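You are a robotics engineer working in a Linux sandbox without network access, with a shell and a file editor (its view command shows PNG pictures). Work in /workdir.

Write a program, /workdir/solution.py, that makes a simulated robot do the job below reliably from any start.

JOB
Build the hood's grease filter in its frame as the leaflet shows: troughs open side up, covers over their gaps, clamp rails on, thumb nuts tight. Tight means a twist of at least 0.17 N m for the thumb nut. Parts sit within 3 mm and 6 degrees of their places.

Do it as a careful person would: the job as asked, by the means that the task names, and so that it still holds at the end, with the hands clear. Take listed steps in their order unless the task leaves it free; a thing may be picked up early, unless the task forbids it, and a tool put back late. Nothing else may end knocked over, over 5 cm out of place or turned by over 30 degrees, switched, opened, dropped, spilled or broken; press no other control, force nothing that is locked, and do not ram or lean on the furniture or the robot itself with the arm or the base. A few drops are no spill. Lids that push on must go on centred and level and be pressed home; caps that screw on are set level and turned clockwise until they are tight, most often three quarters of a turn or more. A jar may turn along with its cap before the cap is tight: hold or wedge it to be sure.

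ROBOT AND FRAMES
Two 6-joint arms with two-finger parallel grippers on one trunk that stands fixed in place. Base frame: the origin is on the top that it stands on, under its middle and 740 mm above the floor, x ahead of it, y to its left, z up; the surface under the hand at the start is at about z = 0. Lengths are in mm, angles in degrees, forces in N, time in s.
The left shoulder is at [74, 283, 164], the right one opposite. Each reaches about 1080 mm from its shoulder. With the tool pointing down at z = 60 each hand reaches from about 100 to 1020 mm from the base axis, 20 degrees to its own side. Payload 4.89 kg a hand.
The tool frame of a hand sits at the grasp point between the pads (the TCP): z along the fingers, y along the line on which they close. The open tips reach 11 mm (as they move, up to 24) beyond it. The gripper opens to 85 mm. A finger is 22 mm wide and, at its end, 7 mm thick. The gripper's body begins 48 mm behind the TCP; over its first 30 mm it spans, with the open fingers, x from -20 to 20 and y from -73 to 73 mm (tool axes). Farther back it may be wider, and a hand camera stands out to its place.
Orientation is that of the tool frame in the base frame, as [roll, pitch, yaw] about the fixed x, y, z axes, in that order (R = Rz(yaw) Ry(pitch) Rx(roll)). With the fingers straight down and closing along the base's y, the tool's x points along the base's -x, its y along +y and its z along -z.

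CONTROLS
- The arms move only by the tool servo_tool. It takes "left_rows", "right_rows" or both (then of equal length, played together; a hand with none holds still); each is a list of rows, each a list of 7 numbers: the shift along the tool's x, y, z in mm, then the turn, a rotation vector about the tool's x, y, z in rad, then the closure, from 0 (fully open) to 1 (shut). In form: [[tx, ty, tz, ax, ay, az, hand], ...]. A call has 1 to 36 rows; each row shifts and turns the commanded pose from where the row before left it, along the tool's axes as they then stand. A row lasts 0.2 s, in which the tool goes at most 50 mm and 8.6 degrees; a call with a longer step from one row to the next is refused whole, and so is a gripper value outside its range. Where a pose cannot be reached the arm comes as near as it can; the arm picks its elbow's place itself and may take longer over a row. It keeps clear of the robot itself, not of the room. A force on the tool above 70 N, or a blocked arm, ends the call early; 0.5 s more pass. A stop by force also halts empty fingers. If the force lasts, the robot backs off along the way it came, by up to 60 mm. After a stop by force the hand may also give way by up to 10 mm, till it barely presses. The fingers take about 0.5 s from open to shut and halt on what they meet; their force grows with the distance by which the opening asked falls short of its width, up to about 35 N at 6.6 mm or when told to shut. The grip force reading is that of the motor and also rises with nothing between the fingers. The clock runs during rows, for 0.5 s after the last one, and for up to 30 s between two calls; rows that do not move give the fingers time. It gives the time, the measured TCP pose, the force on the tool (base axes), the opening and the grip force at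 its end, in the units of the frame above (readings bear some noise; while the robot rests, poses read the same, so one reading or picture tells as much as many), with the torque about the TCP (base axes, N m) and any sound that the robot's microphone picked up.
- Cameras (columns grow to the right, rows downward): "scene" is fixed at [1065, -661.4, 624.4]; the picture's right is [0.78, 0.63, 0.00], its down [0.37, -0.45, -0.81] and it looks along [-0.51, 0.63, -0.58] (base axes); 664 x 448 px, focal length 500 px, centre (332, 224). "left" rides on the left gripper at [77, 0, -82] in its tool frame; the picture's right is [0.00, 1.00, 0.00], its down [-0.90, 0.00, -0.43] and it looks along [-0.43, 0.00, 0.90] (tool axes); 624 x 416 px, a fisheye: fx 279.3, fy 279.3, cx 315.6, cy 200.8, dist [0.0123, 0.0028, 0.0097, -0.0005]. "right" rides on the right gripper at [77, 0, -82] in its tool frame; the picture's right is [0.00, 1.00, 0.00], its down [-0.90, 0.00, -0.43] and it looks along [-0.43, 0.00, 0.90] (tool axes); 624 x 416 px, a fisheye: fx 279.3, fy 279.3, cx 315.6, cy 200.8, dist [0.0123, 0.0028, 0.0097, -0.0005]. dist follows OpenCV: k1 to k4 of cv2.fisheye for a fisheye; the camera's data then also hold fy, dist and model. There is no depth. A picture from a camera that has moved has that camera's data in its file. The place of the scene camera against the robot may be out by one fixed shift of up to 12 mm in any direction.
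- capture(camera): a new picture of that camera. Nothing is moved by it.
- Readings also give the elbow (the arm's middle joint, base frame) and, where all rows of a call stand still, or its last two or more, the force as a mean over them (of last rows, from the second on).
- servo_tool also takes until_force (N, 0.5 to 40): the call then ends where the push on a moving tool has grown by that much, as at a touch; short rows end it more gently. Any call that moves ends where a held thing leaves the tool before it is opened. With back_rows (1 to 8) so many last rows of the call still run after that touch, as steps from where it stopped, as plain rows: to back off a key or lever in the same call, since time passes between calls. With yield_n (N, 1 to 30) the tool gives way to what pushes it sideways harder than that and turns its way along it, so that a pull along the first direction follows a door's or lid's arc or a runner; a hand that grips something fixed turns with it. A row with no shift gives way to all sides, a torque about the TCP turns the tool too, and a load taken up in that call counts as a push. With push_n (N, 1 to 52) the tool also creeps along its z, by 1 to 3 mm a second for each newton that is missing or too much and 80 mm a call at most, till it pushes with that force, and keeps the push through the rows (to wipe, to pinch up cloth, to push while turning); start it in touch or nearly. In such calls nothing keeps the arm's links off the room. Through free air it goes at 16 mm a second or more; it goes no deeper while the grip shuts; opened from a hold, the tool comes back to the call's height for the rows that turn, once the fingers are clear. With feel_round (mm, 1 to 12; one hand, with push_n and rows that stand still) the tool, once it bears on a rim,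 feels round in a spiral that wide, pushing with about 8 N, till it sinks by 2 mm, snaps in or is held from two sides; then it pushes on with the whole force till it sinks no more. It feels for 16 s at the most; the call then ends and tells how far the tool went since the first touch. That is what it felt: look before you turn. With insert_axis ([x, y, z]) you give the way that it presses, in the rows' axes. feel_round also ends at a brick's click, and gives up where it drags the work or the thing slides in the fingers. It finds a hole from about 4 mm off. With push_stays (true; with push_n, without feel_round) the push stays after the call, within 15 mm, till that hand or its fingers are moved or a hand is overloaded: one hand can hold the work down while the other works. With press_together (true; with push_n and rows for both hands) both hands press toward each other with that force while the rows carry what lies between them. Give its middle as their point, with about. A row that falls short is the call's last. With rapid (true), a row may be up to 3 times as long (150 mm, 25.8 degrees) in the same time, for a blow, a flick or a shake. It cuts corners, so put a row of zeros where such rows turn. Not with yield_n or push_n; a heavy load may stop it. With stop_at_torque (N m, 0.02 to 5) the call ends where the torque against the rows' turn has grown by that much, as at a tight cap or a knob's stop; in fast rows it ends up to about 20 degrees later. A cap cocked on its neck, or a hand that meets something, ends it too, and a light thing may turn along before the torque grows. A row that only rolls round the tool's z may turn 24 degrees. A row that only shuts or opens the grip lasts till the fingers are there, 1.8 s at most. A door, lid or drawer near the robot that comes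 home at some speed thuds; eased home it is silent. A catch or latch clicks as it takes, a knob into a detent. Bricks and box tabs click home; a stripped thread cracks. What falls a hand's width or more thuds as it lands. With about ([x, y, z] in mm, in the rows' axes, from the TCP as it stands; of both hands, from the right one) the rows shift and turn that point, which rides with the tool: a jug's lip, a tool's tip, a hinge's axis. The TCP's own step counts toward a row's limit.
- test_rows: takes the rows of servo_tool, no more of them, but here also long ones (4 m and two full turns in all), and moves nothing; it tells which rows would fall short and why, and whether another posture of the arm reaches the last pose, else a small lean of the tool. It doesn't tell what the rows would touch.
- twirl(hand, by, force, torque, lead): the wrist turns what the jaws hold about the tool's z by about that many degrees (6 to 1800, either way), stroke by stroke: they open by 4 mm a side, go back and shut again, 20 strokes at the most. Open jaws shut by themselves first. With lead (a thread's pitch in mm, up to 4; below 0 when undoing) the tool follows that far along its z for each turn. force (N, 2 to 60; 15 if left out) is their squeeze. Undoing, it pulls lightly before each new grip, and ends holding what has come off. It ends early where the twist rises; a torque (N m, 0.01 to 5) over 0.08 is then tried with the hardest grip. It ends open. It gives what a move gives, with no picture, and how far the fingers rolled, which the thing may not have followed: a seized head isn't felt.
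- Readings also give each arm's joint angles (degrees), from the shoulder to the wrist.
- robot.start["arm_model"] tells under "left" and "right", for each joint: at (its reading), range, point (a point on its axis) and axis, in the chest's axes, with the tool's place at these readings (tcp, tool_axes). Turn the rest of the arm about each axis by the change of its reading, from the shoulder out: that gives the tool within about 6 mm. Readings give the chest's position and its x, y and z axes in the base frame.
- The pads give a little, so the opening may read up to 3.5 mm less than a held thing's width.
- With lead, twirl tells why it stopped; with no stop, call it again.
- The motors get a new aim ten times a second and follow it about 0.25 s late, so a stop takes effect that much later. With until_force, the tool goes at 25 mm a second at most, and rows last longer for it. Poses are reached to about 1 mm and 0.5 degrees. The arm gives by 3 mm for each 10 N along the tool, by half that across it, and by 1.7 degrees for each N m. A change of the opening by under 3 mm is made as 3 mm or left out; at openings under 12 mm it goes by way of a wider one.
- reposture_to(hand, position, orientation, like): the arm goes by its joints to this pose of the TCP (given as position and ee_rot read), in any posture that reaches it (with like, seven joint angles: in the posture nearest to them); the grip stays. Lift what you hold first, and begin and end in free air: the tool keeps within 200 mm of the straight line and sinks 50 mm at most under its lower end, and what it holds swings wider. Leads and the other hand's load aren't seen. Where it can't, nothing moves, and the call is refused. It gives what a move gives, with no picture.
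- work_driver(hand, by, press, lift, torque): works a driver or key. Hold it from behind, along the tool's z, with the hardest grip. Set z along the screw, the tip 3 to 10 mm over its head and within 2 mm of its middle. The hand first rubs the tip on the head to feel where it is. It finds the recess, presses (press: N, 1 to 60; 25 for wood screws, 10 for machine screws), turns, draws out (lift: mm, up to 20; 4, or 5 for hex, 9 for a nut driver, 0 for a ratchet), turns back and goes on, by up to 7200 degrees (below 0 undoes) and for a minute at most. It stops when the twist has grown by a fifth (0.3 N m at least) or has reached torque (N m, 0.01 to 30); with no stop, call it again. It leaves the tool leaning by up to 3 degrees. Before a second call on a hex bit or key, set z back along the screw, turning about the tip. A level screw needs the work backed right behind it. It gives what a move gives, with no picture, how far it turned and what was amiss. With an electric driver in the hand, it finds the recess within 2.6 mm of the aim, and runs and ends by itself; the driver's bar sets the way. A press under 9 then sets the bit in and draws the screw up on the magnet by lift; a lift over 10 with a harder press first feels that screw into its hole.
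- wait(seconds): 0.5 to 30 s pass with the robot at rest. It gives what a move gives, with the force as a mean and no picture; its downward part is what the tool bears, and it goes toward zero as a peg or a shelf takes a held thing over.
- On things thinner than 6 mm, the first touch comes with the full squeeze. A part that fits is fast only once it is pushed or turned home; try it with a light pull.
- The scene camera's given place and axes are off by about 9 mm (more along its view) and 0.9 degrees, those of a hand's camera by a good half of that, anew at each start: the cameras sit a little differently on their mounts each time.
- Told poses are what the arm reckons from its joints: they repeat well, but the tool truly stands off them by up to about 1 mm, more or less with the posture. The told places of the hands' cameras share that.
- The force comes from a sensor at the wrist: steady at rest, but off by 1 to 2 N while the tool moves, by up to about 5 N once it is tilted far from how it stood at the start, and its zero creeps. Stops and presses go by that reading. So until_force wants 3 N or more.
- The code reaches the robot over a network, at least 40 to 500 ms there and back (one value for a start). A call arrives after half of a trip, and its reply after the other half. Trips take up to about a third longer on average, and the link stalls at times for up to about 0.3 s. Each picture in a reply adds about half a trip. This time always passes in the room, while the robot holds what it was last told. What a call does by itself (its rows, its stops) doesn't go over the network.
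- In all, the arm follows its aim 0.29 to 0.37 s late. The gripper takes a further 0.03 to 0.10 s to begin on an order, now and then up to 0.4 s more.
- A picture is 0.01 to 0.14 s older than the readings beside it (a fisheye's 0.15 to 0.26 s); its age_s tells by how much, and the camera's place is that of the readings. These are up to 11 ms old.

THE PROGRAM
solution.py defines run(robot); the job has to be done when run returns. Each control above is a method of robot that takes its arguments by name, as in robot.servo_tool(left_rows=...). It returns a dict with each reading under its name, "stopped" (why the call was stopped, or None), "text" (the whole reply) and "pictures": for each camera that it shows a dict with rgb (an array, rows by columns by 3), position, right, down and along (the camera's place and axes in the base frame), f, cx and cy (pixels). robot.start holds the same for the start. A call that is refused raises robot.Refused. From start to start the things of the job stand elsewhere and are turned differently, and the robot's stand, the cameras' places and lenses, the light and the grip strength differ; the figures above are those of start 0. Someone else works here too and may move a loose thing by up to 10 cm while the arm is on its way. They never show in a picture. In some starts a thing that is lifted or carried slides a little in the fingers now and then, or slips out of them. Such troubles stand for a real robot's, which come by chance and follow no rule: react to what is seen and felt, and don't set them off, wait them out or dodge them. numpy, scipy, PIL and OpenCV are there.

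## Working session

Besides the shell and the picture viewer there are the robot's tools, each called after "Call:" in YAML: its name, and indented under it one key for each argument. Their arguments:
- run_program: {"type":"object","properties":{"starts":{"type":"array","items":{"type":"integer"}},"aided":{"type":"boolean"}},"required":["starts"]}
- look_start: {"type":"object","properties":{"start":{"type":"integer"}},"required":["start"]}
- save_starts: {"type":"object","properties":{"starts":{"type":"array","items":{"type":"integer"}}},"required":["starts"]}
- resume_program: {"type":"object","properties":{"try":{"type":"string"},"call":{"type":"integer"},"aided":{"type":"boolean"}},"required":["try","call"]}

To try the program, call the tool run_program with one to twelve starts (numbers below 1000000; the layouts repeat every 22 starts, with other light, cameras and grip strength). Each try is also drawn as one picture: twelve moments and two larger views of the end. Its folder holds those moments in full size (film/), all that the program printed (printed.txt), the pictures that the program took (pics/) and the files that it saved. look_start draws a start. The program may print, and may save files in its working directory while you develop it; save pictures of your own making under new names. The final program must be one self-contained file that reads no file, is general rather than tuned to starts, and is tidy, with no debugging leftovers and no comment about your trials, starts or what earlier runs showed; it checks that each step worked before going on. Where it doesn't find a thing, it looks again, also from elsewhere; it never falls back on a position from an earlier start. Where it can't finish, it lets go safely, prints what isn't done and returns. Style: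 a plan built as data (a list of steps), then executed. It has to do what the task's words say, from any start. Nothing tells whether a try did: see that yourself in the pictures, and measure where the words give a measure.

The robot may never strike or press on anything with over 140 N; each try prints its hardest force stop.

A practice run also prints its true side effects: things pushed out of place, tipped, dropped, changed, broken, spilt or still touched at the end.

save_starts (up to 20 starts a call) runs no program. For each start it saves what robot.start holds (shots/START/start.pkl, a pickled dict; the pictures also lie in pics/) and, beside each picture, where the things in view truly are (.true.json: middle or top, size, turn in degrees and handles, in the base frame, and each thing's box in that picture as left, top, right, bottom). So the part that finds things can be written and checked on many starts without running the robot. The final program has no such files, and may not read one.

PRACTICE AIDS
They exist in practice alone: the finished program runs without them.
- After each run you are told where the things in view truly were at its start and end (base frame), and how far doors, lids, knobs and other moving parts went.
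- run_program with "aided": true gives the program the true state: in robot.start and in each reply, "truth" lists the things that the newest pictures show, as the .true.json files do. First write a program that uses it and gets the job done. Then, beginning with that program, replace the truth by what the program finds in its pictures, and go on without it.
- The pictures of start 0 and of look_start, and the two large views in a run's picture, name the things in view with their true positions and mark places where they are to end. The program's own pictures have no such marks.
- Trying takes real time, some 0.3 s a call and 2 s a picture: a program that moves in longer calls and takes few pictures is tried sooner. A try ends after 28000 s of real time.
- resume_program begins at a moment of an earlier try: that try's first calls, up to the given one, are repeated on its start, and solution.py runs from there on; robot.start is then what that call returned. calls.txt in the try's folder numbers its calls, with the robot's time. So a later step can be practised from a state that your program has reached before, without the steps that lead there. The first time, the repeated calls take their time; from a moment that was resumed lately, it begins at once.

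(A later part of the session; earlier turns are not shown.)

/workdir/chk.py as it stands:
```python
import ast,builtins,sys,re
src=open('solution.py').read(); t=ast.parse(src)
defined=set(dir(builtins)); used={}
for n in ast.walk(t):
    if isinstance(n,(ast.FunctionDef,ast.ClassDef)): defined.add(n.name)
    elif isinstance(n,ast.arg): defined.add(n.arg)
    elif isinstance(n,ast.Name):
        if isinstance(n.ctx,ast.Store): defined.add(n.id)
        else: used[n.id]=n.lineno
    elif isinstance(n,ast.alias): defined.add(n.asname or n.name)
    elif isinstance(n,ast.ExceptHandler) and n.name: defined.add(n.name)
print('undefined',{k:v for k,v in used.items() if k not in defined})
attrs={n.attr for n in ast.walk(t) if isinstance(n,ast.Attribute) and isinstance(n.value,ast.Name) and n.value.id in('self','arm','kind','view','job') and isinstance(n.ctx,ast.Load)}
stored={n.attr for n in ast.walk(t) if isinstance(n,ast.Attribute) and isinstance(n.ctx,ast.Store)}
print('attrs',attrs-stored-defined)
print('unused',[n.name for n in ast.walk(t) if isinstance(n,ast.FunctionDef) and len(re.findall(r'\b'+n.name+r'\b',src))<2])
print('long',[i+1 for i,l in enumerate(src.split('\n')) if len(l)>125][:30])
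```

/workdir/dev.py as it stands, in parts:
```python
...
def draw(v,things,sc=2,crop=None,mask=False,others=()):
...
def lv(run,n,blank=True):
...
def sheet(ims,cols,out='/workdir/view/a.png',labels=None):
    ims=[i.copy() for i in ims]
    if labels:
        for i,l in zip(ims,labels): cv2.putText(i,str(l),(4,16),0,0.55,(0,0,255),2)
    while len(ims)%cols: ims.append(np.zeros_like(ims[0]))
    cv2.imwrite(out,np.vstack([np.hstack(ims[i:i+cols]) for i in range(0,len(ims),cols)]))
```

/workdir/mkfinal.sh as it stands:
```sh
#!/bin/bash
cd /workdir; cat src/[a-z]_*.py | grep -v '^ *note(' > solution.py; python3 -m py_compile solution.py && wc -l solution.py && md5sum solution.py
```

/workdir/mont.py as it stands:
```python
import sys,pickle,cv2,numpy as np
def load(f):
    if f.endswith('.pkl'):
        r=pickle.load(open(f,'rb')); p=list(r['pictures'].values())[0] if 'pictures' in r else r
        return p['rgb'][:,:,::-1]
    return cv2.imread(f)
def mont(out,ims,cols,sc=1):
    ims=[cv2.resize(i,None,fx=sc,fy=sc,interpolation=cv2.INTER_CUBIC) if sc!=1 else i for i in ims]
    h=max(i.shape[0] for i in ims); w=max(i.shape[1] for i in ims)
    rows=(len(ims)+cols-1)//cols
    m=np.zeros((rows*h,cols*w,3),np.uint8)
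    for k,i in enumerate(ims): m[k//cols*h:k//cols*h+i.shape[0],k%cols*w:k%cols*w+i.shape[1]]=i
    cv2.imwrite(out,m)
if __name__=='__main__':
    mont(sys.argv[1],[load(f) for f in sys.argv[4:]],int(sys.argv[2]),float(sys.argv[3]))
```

```bash
cd /workdir; awk '/c232 p63/,/c294 p78/' runs/029_start4408/log.txt | grep -v "stop:" | cut -c1-150; awk '/c217 p60/,/c247 p67/' runs/029_start4421/log.txt | grep -v "stop:" | cut -c1-150;  cat > t88.py <<'E'
from dev import *
ims=[]
for n in (63,64,65,66,67,69):
    v=lv('029_start4408',n); ims.append(draw(v,[v.held] if v.held else [],1))
sheet(ims,3)
E
python3 t88.py
```

```text
c232 p63 t408 bar fit[0.88 1.00 0.91] (372.8 405.1 10.8 y99.3 r0.0 p-0.0) (308.4 97.8 10.2 y10.2 r-0.0 p-0.0)
c234 p64 t411 pre fit[0.98 1.00 0.98] (-0.1 0.1 -0.0 y0.0 r-0.0 p0.0)
c237 p64 t416 grip 0.22 40.00
c240 p65 t421 held fit[0.77 1.00 0.83] (-0.0 -0.4 0.0 y-0.2 r0.0 p-1.2)
c240 p65 t421 frame fit[0.89 0.78 0.81] (1.0 1.0 -0.2 y-0.1 r-0.0 p0.0)
c242 p66 t423 frame fit[0.73 0.82 0.80] (0.1 -0.1 0.1 y-0.0 r-0.0 p0.0)
c243 p66 t425 set 13.60 [0.6, 0.9, 1.0] [-0.23, 0.06, 0.0]
c246 p67 t428 held fit[0.78 1.00 0.83] (0.3 -0.3 0.0 y-0.1 r0.0 p-1.1)
c246 p67 t428 frame fit[0.94 0.71 0.76] (-0.0 0.3 -0.1 y0.0 r-0.0 p-0.0)
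c248 p68 t430 frame fit[0.75 0.80 0.78] (-0.0 -0.3 0.2 y-0.1 r-0.0 p0.0)
c249 p68 t432 set 13.78 [0.2, 1.3, 0.4] [-0.15, 0.11, -0.02]
c252 p69 t435 held fit[0.84 1.00 0.88] (0.3 0.1 0.0 y0.1 r-0.0 p-1.2)
c252 p69 t435 frame fit[0.93 0.69 0.74] (-0.2 -0.1 -0.1 y0.0 r-0.0 p0.0)
c254 p70 t438 frame fit[0.77 0.78 0.78] (0.2 0.1 0.2 y-0.0 r-0.0 p0.0)
c256 p70 t440 set 17.21 [0.5, 0.7, 0.6] [-0.2, 0.05, 0.02]
c259 p71 t443 held fit[0.95 0.94 0.95] (0.5 -0.5 0.0 y0.3 r-0.0 p-4.4)
c259 p71 t443 frame fit[0.86 0.73 0.76] (-0.1 0.1 -0.4 y0.0 r-0.0 p-0.0)
c261 p72 t446 frame fit[0.71 0.88 0.82] (-0.0 -0.2 0.4 y0.0 r-0.0 p0.0)
c263 p72 t449 set 8.16 [-0.4, -0.2, 1.2] [-0.25, 0.01, -0.06]
c266 p73 t452 held fit[0.85 0.94 0.87] (0.9 -0.1 0.0 y-0.5 r0.0 p-2.0)
c266 p73 t452 frame fit[0.84 0.77 0.79] (0.1 0.3 -0.2 y0.0 r-0.0 p0.0)
c268 p74 t454 frame fit[0.80 0.82 0.81] (-0.1 -0.1 0.1 y-0.1 r-0.0 p0.0)
c272 p74 t459 set 19.57 [-0.6, 0.1, -1.5] [-0.04, 0.01, 0.06]
c275 p75 t462 held fit[0.74 0.83 0.76] (-2.0 2.3 0.0 y-0.3 r-0.0 p0.8)
c275 p75 t462 frame fit[0.78 0.76 0.76] (0.1 0.0 -0.1 y0.0 r-0.0 p-0.0)
c277 p76 t465 frame fit[0.77 0.79 0.79] (-0.4 -0.1 0.3 y-0.0 r-0.0 p0.0)
c281 p76 t470 set 20.11 [0.3, 0.2, 0.5] [-0.08, 0.01, -0.09]
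c284 p77 t473 held fit[0.68 0.89 0.73] (-0.3 0.4 0.0 y-0.7 r-0.0 p2.0)
c284 p77 t473 frame fit[0.79 0.69 0.71] (0.0 1.0 -0.2 y0.3 r-0.0 p0.0)
c286 p78 t475 frame fit[0.75 0.85 0.82] (-0.1 0.1 0.3 y-0.0 r-0.0 p0.0)
c290 p78 t480 set 23.10 [0.2, -0.2, 0.5] [-0.06, 0.07, -0.1]
c291 p78 t481 TROUBLE something lies on the seat of the cover
c217 p60 t438 bar fit[0.88 1.00 0.91] (374.1 287.1 6.2 y86.4 r-0.1 p-2.8) (313.6 98.5 5.7 y-0.2 r-0.1 p-2.8)
c219 p61 t443 bar fit[0.84 0.75 0.82] (374.3 286.9 8.8 y86.2 r-0.0 p-0.0) (313.4 98.3 8.3 y-0.4 r0.0 p0.0)
c221 p62 t454 pre fit[0.71 1.00 0.76] (-0.2 -0.6 -0.0 y0.4 r0.0 p0.0)
c226 p62 t462 grip 0.49 40.00
c229 p63 t469 held fit[0.88 1.00 0.91] (0.4 -0.7 0.0 y0.1 r-0.0 p-1.4)
c229 p63 t469 frame fit[0.85 0.60 0.66] (-1.5 -1.6 0.0 y-0.1 r0.0 p-0.0)
c231 p64 t472 frame fit[0.69 0.67 0.68] (-0.1 -0.1 -0.0 y0.1 r0.0 p-0.0)
c235 p64 t478 set 7.19 [-0.1, 0.2, 2.0] [-0.09, 0.04, 0.01]
c238 p65 t481 held fit[0.91 0.94 0.92] (-2.2 0.2 0.0 y0.3 r0.0 p2.3)
c238 p65 t481 frame fit[0.84 0.60 0.65] (-0.2 0.5 -0.0 y0.0 r0.0 p-0.0)
c240 p66 t484 frame fit[0.75 0.62 0.65] (-0.1 -0.2 0.1 y-0.0 r0.0 p-0.0)
c242 p66 t488 set -1.44 [-0.4, -0.7, 0.4] [0.17, -0.07, -0.01]
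c247 p67 t494 frame fit[0.75 0.67 0.69] (0.2 0.2 -0.0 y-0.0 r0.0 p0.0)
```

View /workdir/view/a.png

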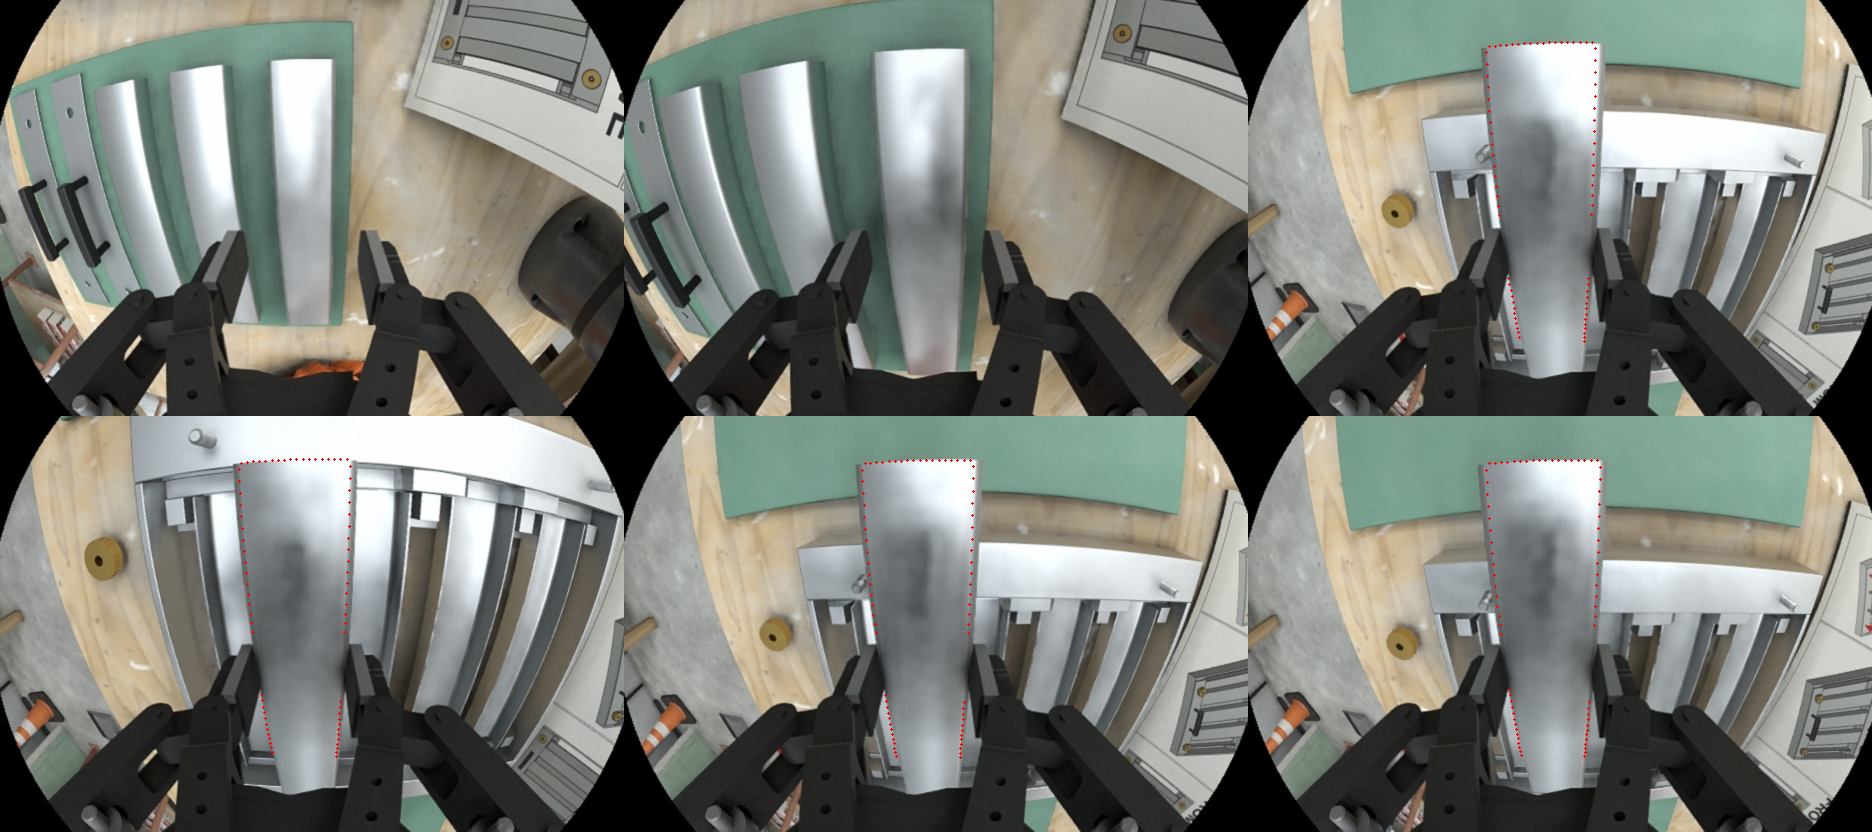

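```bash
cd /workdir && ./mkfinal.sh && python3 chk.py; wc -l solution.py; ls
```

```text
1704 solution.py
7e3917dd2adda44c642f5ef74f95b33c  solution.py
undefined {}
attrs set()
unused ['run']
long []
1704 solution.py
Dframe.pkl
M.pkl
__pycache__
ba.py
ba2.py
base.py
cam.py
chk.py
dev.py
drops.pkl
dump.py
e1.py
e2.py
e3.py
e4.py
e5.py
e6.py
e7.py
e8.py
e9.py
ed.py
ex1.py
ex2.py
ex3.py
ex4.py
ex5.py
ex6.py
exA.py
fit0.py
fitframe.py
fitparts.py
gains.pkl
geo.py
kin.py
lay.py
lg.sh
lgd.sh
mk.sh
mkfinal.sh
mont.py
mounts.pkl
o1.txt
o2.txt
o80.pkl
peers.pkl
pics
poses.pkl
runs
setups.pkl
setups3.pkl
shots
solution.py
src
src_v1
src_v2
src_v3
src_v4
src_v5
src_v6
src_v7
start0
t.py
t1.py
t10.py
t11.py
t12.py
t13.py
t14.py
t15.py
t16.py
t17.py
t18.py
t19.py
t2.py
t20.py
t21.py
t22.py
t23.py
t24.py
t25.py
t26.py
t27.py
t28.py
t29.py
t3.py
t30.py
t31.py
t32.py
t33.py
t34.py
t35.py
t36.py
t37.py
t38.py
t39.py
t4.py
t40.py
t41.py
t42.py
t43.py
t44.py
t45.py
t46.py
t47.py
t48.py
t49.py
t5.py
t50.py
t51.py
t52.py
t53.py
t54.py
t55.py
t56.py
t6.py
t60.py
t61.py
t62.py
t63.py
t64.py
t65.py
t66.py
t67.py
t68.py
t69.py
t7.py
t70.py
t71.py
t72.py
t73.py
t74.py
t75.py
t76.py
t77.py
t78.py
t79.py
t8.py
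t80.py
t81.py
t82.py
t83.py
t84.py
t85.py
t86.py
t87.py
t88.py
t9.py
view
x_catch.py
x_curve.py
x_drop.py
x_leaf.py
x_ledge.py
x_map.py
x_res.py
x_wall.py
```

```bash
cd /workdir && cat solution.py | sed -n 1,420p
```

```text
"""Builds the hood's grease filter: four troughs, three covers, two clamp rails, four thumb nuts.

Things are found by fitting edge models to the hand cameras' pictures.
Poses are 4 x 4 matrices in the base frame; lengths are in mm and angles in degrees.
"""
import copy
from dataclasses import dataclass, replace
from functools import cached_property

import cv2
import numpy as np
from numpy.linalg import inv, norm
from scipy.optimize import least_squares
from scipy.spatial import ConvexHull
from scipy.spatial.transform import Rotation


# ---------------------------------------------------------------- poses

def shift(x=0.0, y=0.0, z=0.0):
    pose = np.eye(4)
    pose[:3, 3] = x, y, z
    return pose


def turn(x=0.0, y=0.0, z=0.0):
    """The rotation with this rotation vector."""
    pose = np.eye(4)
    pose[:3, :3] = cv2.Rodrigues(np.radians([x, y, z], dtype=float))[0]
    return pose


def nudge(six):
    return shift(*six[:3]) @ turn(*six[3:6])


def apply(pose, points):
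    return np.asarray(points, float) @ pose[:3, :3].T + pose[:3, 3]


def rotation_vector(pose):
    return Rotation.from_matrix(pose[:3, :3]).as_rotvec(degrees=True)


def heading(vector):
    return np.degrees(np.arctan2(vector[1], vector[0]))


def tilt(pose):
    return np.degrees(np.arccos(np.clip(pose[2, 2], -1, 1)))


def levelled(pose):
    return shift(*pose[:3, 3]) @ turn(z=heading(pose[:3, 0]))


def gap(a, b):
    return norm(a[:3, 3] - b[:3, 3])


def wrapped(angle):
    return (angle + 180) % 360 - 180


DOWN = turn(y=180)


def tool_at(position, yaw=0.0, swing=(0.0, 0.0, 0.0)):
    """A tool pose that points down but for its swing; at yaw 0 the camera is on the robot's side."""
    return shift(*position) @ turn(*swing) @ turn(z=yaw) @ DOWN


def yaw_and_swing(tool):
    axis = np.cross([0, 0, -1], tool[:3, 2])
    swing = axis * (180 - tilt(tool)) / (norm(axis) + 1e-9)
    return heading((turn(*-swing) @ tool @ DOWN)[:3, 0]), swing


# ---------------------------------------------------------------- models of the things

def prism(profile, x0, x1):
    return np.array([[x, y, z] for x in (x0, x1) for y, z in profile], float)


def box(x0, x1, y0, y1, z0, z1):
    return prism([(y0, z0), (y1, z0), (y1, z1), (y0, z1)], x0, x1)


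def ring(x, y, radius, z, count):
    """Points on a level circle, and its tangents there."""
    angle = np.arange(count) * 2 * np.pi / count
    out = np.c_[np.cos(angle), np.sin(angle), np.zeros(count)]
    return out * radius + [x, y, z], np.cross([0, 0, 1], out)


def halfway(corners):
    """The corners of a solid and the points halfway between any two of them."""
    return (corners[:, None] + corners[None]).reshape(-1, 3) / 2


def line(a, b, spacing):
    """Points along a straight edge, and its tangents there."""
    a, b = np.asarray(a, float), np.asarray(b, float)
    count = max(1, round(norm(b - a) / spacing))
    return a + np.outer((np.arange(count) + 0.5) / count, b - a), np.tile((b - a) / norm(b - a), (count, 1))


def rectangle(half_x, half_y, z, end_z=None):
    end_z = z if end_z is None else end_z
    return ([((-half_x, s * half_y), (half_x, s * half_y), z) for s in (1, -1)]
            + [((s * half_x, -half_y), (s * half_x, half_y), end_z) for s in (1, -1)])


class Shape:
    """A union of prisms and upright rods (x, y, radius, bottom, top), with holes (x, y, radius, height).

    outline holds the sides by which it is searched from above, and steel some points of bare steel;
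    faint picks the edges that hardly show, and blur is the doubt in per cent about how wide it looks.
    """

    def __init__(self, name, prisms=(), rods=(), holes=(), outline=(), steel=(), faint=None, blur=0.01, spacing=4.0):
        self.name, self.rods, self.outline = name, rods, outline
        self.steel, self.blur = steel, blur
        solids = list(prisms) + [np.vstack([ring(x, y, r, z, 12)[0] for z in ends]) for x, y, r, *ends in rods]
        self.corners = np.vstack(solids)
        self.middle = (self.corners.min(0) + self.corners.max(0)) / 2
        self.solids = [np.unique(ConvexHull(solid).equations.round(5), axis=0) for solid in solids]
        edges = []
        for corners in prisms:
            n = len(corners) // 2
            for i in range(n):
                j = (i + 1) % n
                edges += [line(corners[i], corners[j], spacing / 2), line(corners[n + i], corners[n + j], spacing / 2),
                          line(corners[i], corners[n + i], spacing)]
        edges = [self._creases(*edge) for edge in edges]
        edges += [ring(x, y, r, z, max(12, round(3 * r))) for x, y, r, *ends in rods for z in ends]
        edges += [ring(x, y, r, z, 16) for x, y, r, z in holes]
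        self.points, self.tangents = (np.vstack(part) for part in zip(*edges))
        if faint:
            keep = ~faint(*self.points.T, self.tangents[:, 0] != 0)
            self.points, self.tangents = self.points[keep], self.tangents[keep]

    def _creases(self, points, tangents):
        """Drops the points of an edge that lie inside the union or on one of its flat faces."""
        a = np.cross(tangents[0], [0, 0, 1] if abs(tangents[0, 2]) < 0.9 else [1, 0, 0])
        a /= norm(a)
        b = np.cross(tangents[0], a)
        inside = sum(self.distance(points + 0.4 * (a * np.cos(t) + b * np.sin(t))) < 0
                     for t in np.radians(np.arange(22.5, 360, 45)))
        keep = (inside != 4) & (inside != 8)
        return points[keep], tangents[keep]

    def holding(self, shape, pose):
        """This shape with another lying in it, which hides some of its edges; a rail shows its own instead."""
        loaded = copy.copy(self)
        loaded.solids = self.solids + [faces @ inv(pose) for faces in shape.solids]
        if shape is RAIL:
            loaded.points = np.vstack([self.points, apply(pose, shape.points)])
            loaded.tangents = np.vstack([self.tangents, shape.tangents @ pose[:3, :3].T])
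        return loaded

    def distance(self, points):
        """About how far the points are outside (below 0: inside)."""
        return np.min([(points @ faces[:, :3].T + faces[:, 3]).max(1) for faces in self.solids], axis=0)

    def hides(self, points, eye):
        hidden = np.zeros(len(points), bool)
        for faces in self.solids:
            start = points @ faces[:, :3].T + faces[:, 3] + 0.15
            rate = (faces[:, :3] @ eye + faces[:, 3] + 0.15) - start
            with np.errstate(divide="ignore", invalid="ignore"):
                cross = -start / rate
            hidden |= np.where(rate < 0, cross, 0).max(1).clip(0) < np.where(rate >= 0, cross, 1).min(1).clip(None, 1)
        return hidden

    def edges(self, eye):
        """Points and tangents of the edges, with the flanks of the rods as the eye sees them."""
        edges = [(self.points, self.tangents)]
        for x, y, radius, bottom, top in self.rods:
            away = np.hypot(eye[0] - x, eye[1] - y)
            if away > 2 * radius:
                for side in (1, -1):
                    angle = np.arctan2(eye[1] - y, eye[0] - x) + side * np.arccos(radius / away)
                    at = x + radius * np.cos(angle), y + radius * np.sin(angle)
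                    edges.append(line((*at, bottom), (*at, top), 2.0))
        return (np.vstack(part) for part in zip(*edges))


def frame_prisms():
    def wedge(y, half, top_half, bottom, knee, top):
        return [(y - half, bottom), (y + half, bottom), (y + half, knee),
                (y + top_half, top), (y - top_half, top), (y - half, knee)]

    half = [box(109.3, 140.7, -133.6, 133.6, 0, 32), box(-109.3, 109.3, 129.4, 133.6, 0, 32),
            box(80.4, 99.5, -129.4, 129.4, 0, 3), box(99.5, 109.3, -129.4, 129.4, 0, 10)]
    half += [prism(wedge(y, 9, 5, 3, 12, 19.7), 86.2, 99.5) for y in (-120, -60, 0, 60, 120)]
    half += [prism(wedge(y, 16, 12.7, 10, 25, 29), 99.5, 109.3) for y in (-60, 0, 60)]
    return half + [corners * [-1, -1, 1] for corners in half]


def patch(half_x, ys, z):
    return np.array([[x, y, z] for x in np.linspace(-half_x, half_x, 15) for y in ys])


BOARD = 8.0  # the height of the boards that the parts lie on
STUDS = [(x, y) for x in (121, -121) for y in (95, -95)]
FRAME = Shape("frame", frame_prisms(), rods=[(x, y, 3, 32, 48) for x, y in STUDS], spacing=6.0,
              outline=rectangle(140.7, 133, 32) + rectangle(109.3, 133, 32)[2:],
              steel=patch(80, (-135, -128, -121, -114, 114, 121, 128, 135), 32)[:, [1, 0, 2]])
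TROUGH = Shape("trough", [prism([(20.3 * s, 0), (20.3 * s, 18), (18.9 * s, 18), (17 * s, 0.8), (17 * s, 0)], -98.3, 98.3)
                          for s in (1, -1)] + [box(-98.3, 98.3, -17, 17, 0, 0.8)],
               outline=rectangle(98, 19.5, 18, 0.8), steel=patch(88, (-6, 0, 6), 0.8), blur=1.0,
               faint=lambda x, y, z, lengthwise: (z < 0.4) | (~lengthwise & (z > 1)))
COVER = Shape("cover", [prism([(-20, 0), (20, 0), (17.8, 18), (-17.8, 18)], -108.3, 108.3)],
              outline=rectangle(108, 18.5, 18), steel=patch(100, (-12, 0, 12), 18), blur=3.0,
              faint=lambda x, y, z, lengthwise: z < 17.9)
RAIL = Shape("clamp rail", [box(-125, 125, -20, 20, 0, 2.5), box(-40, 40, -5.2, 5.2, 24.5, 34.5)],
             rods=[(x, 0, 3.5, 2.5, 24.5) for x in (33, -33)], holes=[(x, 0, 4.5, 2.5) for x in (95, -95)],
             outline=rectangle(125, 20, 2.5), steel=patch(118, (-12, 12), 2.5)[np.r_[:8, -8:0]],
             faint=lambda x, y, z, lengthwise: z < 1)
HANDLE = patch(32, (0,), 32)  # points on the black handle of a rail
NUT = Shape("thumb nut", rods=[(0, 0, 7, 0, 6), (0, 0, 12.5, 6, 15)], holes=[(0, 0, 3.8, 0), (0, 0, 3.1, 15)])
WHEEL = 10.5  # the middle of a nut's wheel above the end of its boss
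STUD = Shape("stud", rods=[(0, 0, 3, 39, 47)], holes=[(0, 0, 2.1, 48)], faint=lambda x, y, z, lengthwise: z < 47.5)
LEAFLET = Shape("leaflet", [prism([(0, 0), (153, 265), (154, 264.5), (1, -0.5)], -210, 210)], spacing=12.0)


@dataclass(eq=False)
class Thing:
    shape: Shape
    pose: np.ndarray
    sure: float = 1.0

    @property
    def middle(self):
        return apply(self.pose, self.shape.middle)

    @property
    def corners(self):
        return apply(self.pose, self.shape.corners)

    def distance(self, points):
        return self.shape.distance(apply(inv(self.pose), points))

    def hides(self, other, view):
        return self.shape.hides(apply(inv(self.pose), [other.middle]), (inv(self.pose) @ view.pose)[:3, 3])[0]


def overlap(a, b):
    """Whether the middle of either thing lies over the other, seen from above."""
    return any((abs(apply(inv(levelled(one.pose)), other.middle))[:2] < one.shape.corners.max(0)[:2] - 2).all()
               for one, other in ((a, b), (b, a)))


def fingertip(width):
    """How far the fingers reach beyond the TCP at this opening."""
    return np.interp(width, [13, 26, 43, 60, 85], [24, 23.7, 22, 18.9, 10.9])


def hand_boxes(width):
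    """Boxes round the fingers and the gripper's body, in the tool frame."""
    tip, inner = fingertip(width), width / 2
    finger = [box(-11, 11, inner, inner + 7.5, tip - 42, tip), box(-8, 8, inner + 1, inner + 14, tip - 45, tip - 6),
              box(-14, 14, inner + 2, inner + 24, -70, tip - 44), box(-14, 14, inner + 10, 73, -70, tip - 62)]
    return finger + [corners * [1, -1, 1] for corners in finger] + [box(-20, 20, -73, 73, -80, -62)]


CAMERA = box(40, 95, -22, 22, -120, -66)


# ---------------------------------------------------------------- vision

def edge_directions(image, clear):
    """The edges of an image: the direction of each as a doubled angle from the columns, with a length up to 1."""
    dx, dy = (cv2.Sobel(image, -1, *order, scale=1 / 8) for order in ((0, 1), (1, 0)))
    xx, yy, xy = (cv2.blur(np.einsum("ijk,ijk->ij", a, b), (3, 3)) for a, b in ((dx, dx), (dy, dy), (dx, dy)))
    weight = clear / (xx + yy + 40)
    return ((yy - xx) * weight).astype(np.float32), (-2 * xy * weight).astype(np.float32)


def level_grid(centre, z, half, scale):
    """The points of a level square round centre: rows along x, columns along y."""
    steps = np.arange(-half, half, scale, dtype=np.float32)
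    x, y = np.meshgrid(steps + centre[0], steps + centre[1], indexing="ij")
    return np.dstack([x, y, np.full_like(x, z)])


class View:
    """A picture of a hand's fisheye camera. mount corrects the camera's told place, gains its colour cast."""

    def __init__(self, picture, mount, tool, width, gains=1.0):
        self.gains = gains
        self.image = cv2.GaussianBlur(np.asarray(picture["rgb"], np.float32), (0, 0), 0.6)
        self.focal = np.array([picture["f"], picture.get("fy", picture["f"])])
        self.centre = np.array([picture["cx"], picture["cy"]])
        self.lens = np.r_[np.asarray(picture["dist"])[::-1], 1.0]
        axes = np.array([picture["right"], picture["down"], picture["along"]], float).T
        self.told = shift(*picture["position"])
        self.told[:3, :3] = Rotation.from_matrix(axes).as_matrix()
        self.pose = self.told @ mount
        self.clear = np.zeros(self.image.shape[:2], np.uint8)
        cv2.circle(self.clear, self.centre.astype(int).tolist(), 305, 1, -1)
        for corners in hand_boxes(width):
            self.blank(apply(tool, corners))

    @cached_property
    def directions(self):
        return edge_directions(self.image, self.clear)

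    def blank(self, corners):
        """Leaves out the pixels that a convex solid covers."""
        hull = cv2.convexHull(self.project(halfway(corners)).clip(-2000, 2000).astype(np.int32))
        cv2.fillConvexPoly(self.clear, hull, 0)
        cv2.polylines(self.clear, [hull], True, 0, 5)
        vars(self).pop("directions", None)

    def pixels(self, local):
        """Where points given in the camera's own frame show."""
        off = np.hypot(local[..., 0], local[..., 1]) + 1e-9
        angle = np.arctan2(off, local[..., 2])
        return local[..., :2] * (angle * np.polyval(self.lens, angle ** 2) / off)[..., None] * self.focal + self.centre

    def project(self, points):
        return self.pixels(apply(inv(self.pose), points))

    def sample(self, pixels):
        """The colours at these pixels, and whether each is in plain view."""
        grid = pixels.astype(np.float32).reshape(len(pixels), -1, 2)
        colours = cv2.remap(self.image, grid, None, cv2.INTER_LINEAR, borderMode=cv2.BORDER_REPLICATE)
        clear = cv2.remap(self.clear, grid, None, cv2.INTER_NEAREST)
        return colours.reshape(*pixels.shape[:-1], 3), clear.reshape(pixels.shape[:-1]) > 0

    def colours(self, points):
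        """The colours at these points without the cast, and whether each is in plain view."""
        colours, clear = self.sample(self.project(points))
        return np.minimum(colours * self.gains, 255), clear

    def changed(self, grid, earlier, moved):
        """Where a grid has other colours than in an earlier view, both as it lies and after the given move."""
        now, differs = self.sample(self.project(grid))
        gain, cell = np.median(self.image[::8, ::8] / (earlier.image[::8, ::8] + 1)), np.ones((3, 3))
        for points in (grid, apply(moved, grid)):
            then, clear = earlier.sample(earlier.project(points))
            low, high = cv2.erode(then * min(gain, 1), cell), cv2.dilate(then * max(gain, 1), cell)
            differs &= clear & (np.maximum(low - now, now - high).max(2) > 12)
        return differs

    def visible(self, shape, local, others):
        """The edge points and tangents in view of a shape at the pose local in the camera's frame."""
        eye = inv(local)[:3, 3]
        points, tangents = shape.edges(eye)
        keep = self.sample(self.pixels(apply(local, points)))[1]
        points, tangents = points[keep], tangents[keep]
        keep = ~shape.hides(points, eye)
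        for other in others:
            inside = inv(other.pose) @ self.pose
            keep &= ~other.shape.hides(apply(inside @ local, points), inside[:3, 3])
        return points[keep], tangents[keep]

    def match(self, points, tangents, local, reach):
        """Looks across each edge point for a change of colour: its pixel, the normal, the offset, if found."""
        pixels = self.pixels(apply(local, points))
        along = self.pixels(apply(local, points + 0.5 * tangents)) - pixels
        along /= norm(along, axis=1, keepdims=True) + 1e-9
        normal = along[:, ::-1] * [-1, 1]
        steps = np.arange(-reach - 1, reach + 1.01, 0.5)
        grid = (pixels[:, None, None] + normal[:, None, None] * steps[:, None, None]
                + along[:, None, None] * np.array([-1.2, 0, 1.2])[:, None])
        colours, clear = self.sample(grid)
        profile = colours.mean(2)
        slope = norm(profile[:, 2:] - profile[:, :-2], axis=2) * clear[:, 1:-1, 1]
        before, here, after = slope[:, :-2], slope[:, 1:-1], slope[:, 2:]
        steps = steps[2:-2]
        peaks = np.where((here >= before) & (here >= after) & (here > 7), np.sqrt(here), 0)
        rows, best = np.arange(len(points)), (peaks * np.exp(-(steps / reach) ** 2)).argmax(1)
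        before, here, after = before[rows, best], here[rows, best], after[rows, best]
        offset = steps[best] + (0.25 * (before - after) / (before - 2 * here + after - 1e-6)).clip(-0.3, 0.3)
        return pixels + normal * offset[:, None], normal, offset, peaks[rows, best] > 0


@dataclass
class Fit:
    """How well a model agrees with the pictures: the share of its lengthwise and its other edges that show."""
    change: np.ndarray
    lengthwise: float = 0.0
    crosswise: float = 0.0
    share: float = 0.0
    pose: np.ndarray = None

    def holds(self, least=0.45):
        return self.share > least and min(self.lengthwise, self.crosswise) > 0.6 * least


def register(shape, views, locals_of, spread, reaches, others=()):
    """Finds the parameters for which the shape's edges fall on those in the views.

    locals_of gives the shape's pose in each camera's frame for some parameters; spread is how far
    each parameter is expected to be from zero, and reaches how far to look in each round, in pixels.
    """
    spread = np.asarray(spread, float)
    change = np.zeros(len(spread))
    for index, reach in enumerate(reaches):
        if index in (0, 2):
            edges = [view.visible(shape, local, others) for view, local in zip(views, locals_of(change))]
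        used = [i for i, (points, _) in enumerate(edges) if len(points) > 8]
        if not used:
            return Fit(change)
        now = locals_of(change)
        matches = {i: views[i].match(*edges[i], now[i], reach) for i in used}
        found = np.concatenate([matches[i][3] for i in used])

        def misses(parameters):
            then = locals_of(parameters)
            return np.concatenate([((views[i].pixels(apply(then[i], edges[i][0])) - matches[i][0]) * matches[i][1]).sum(1)
                                   for i in used])

        miss = misses(change)
        slopes = np.array([misses(change + step) - miss for step in np.eye(len(change)) * 0.01]).T / 0.01
        # The points of one edge err together, so each view counts as only so many measurements.
        weight = found * min(1.0, 80 * len(used) / len(found))
```

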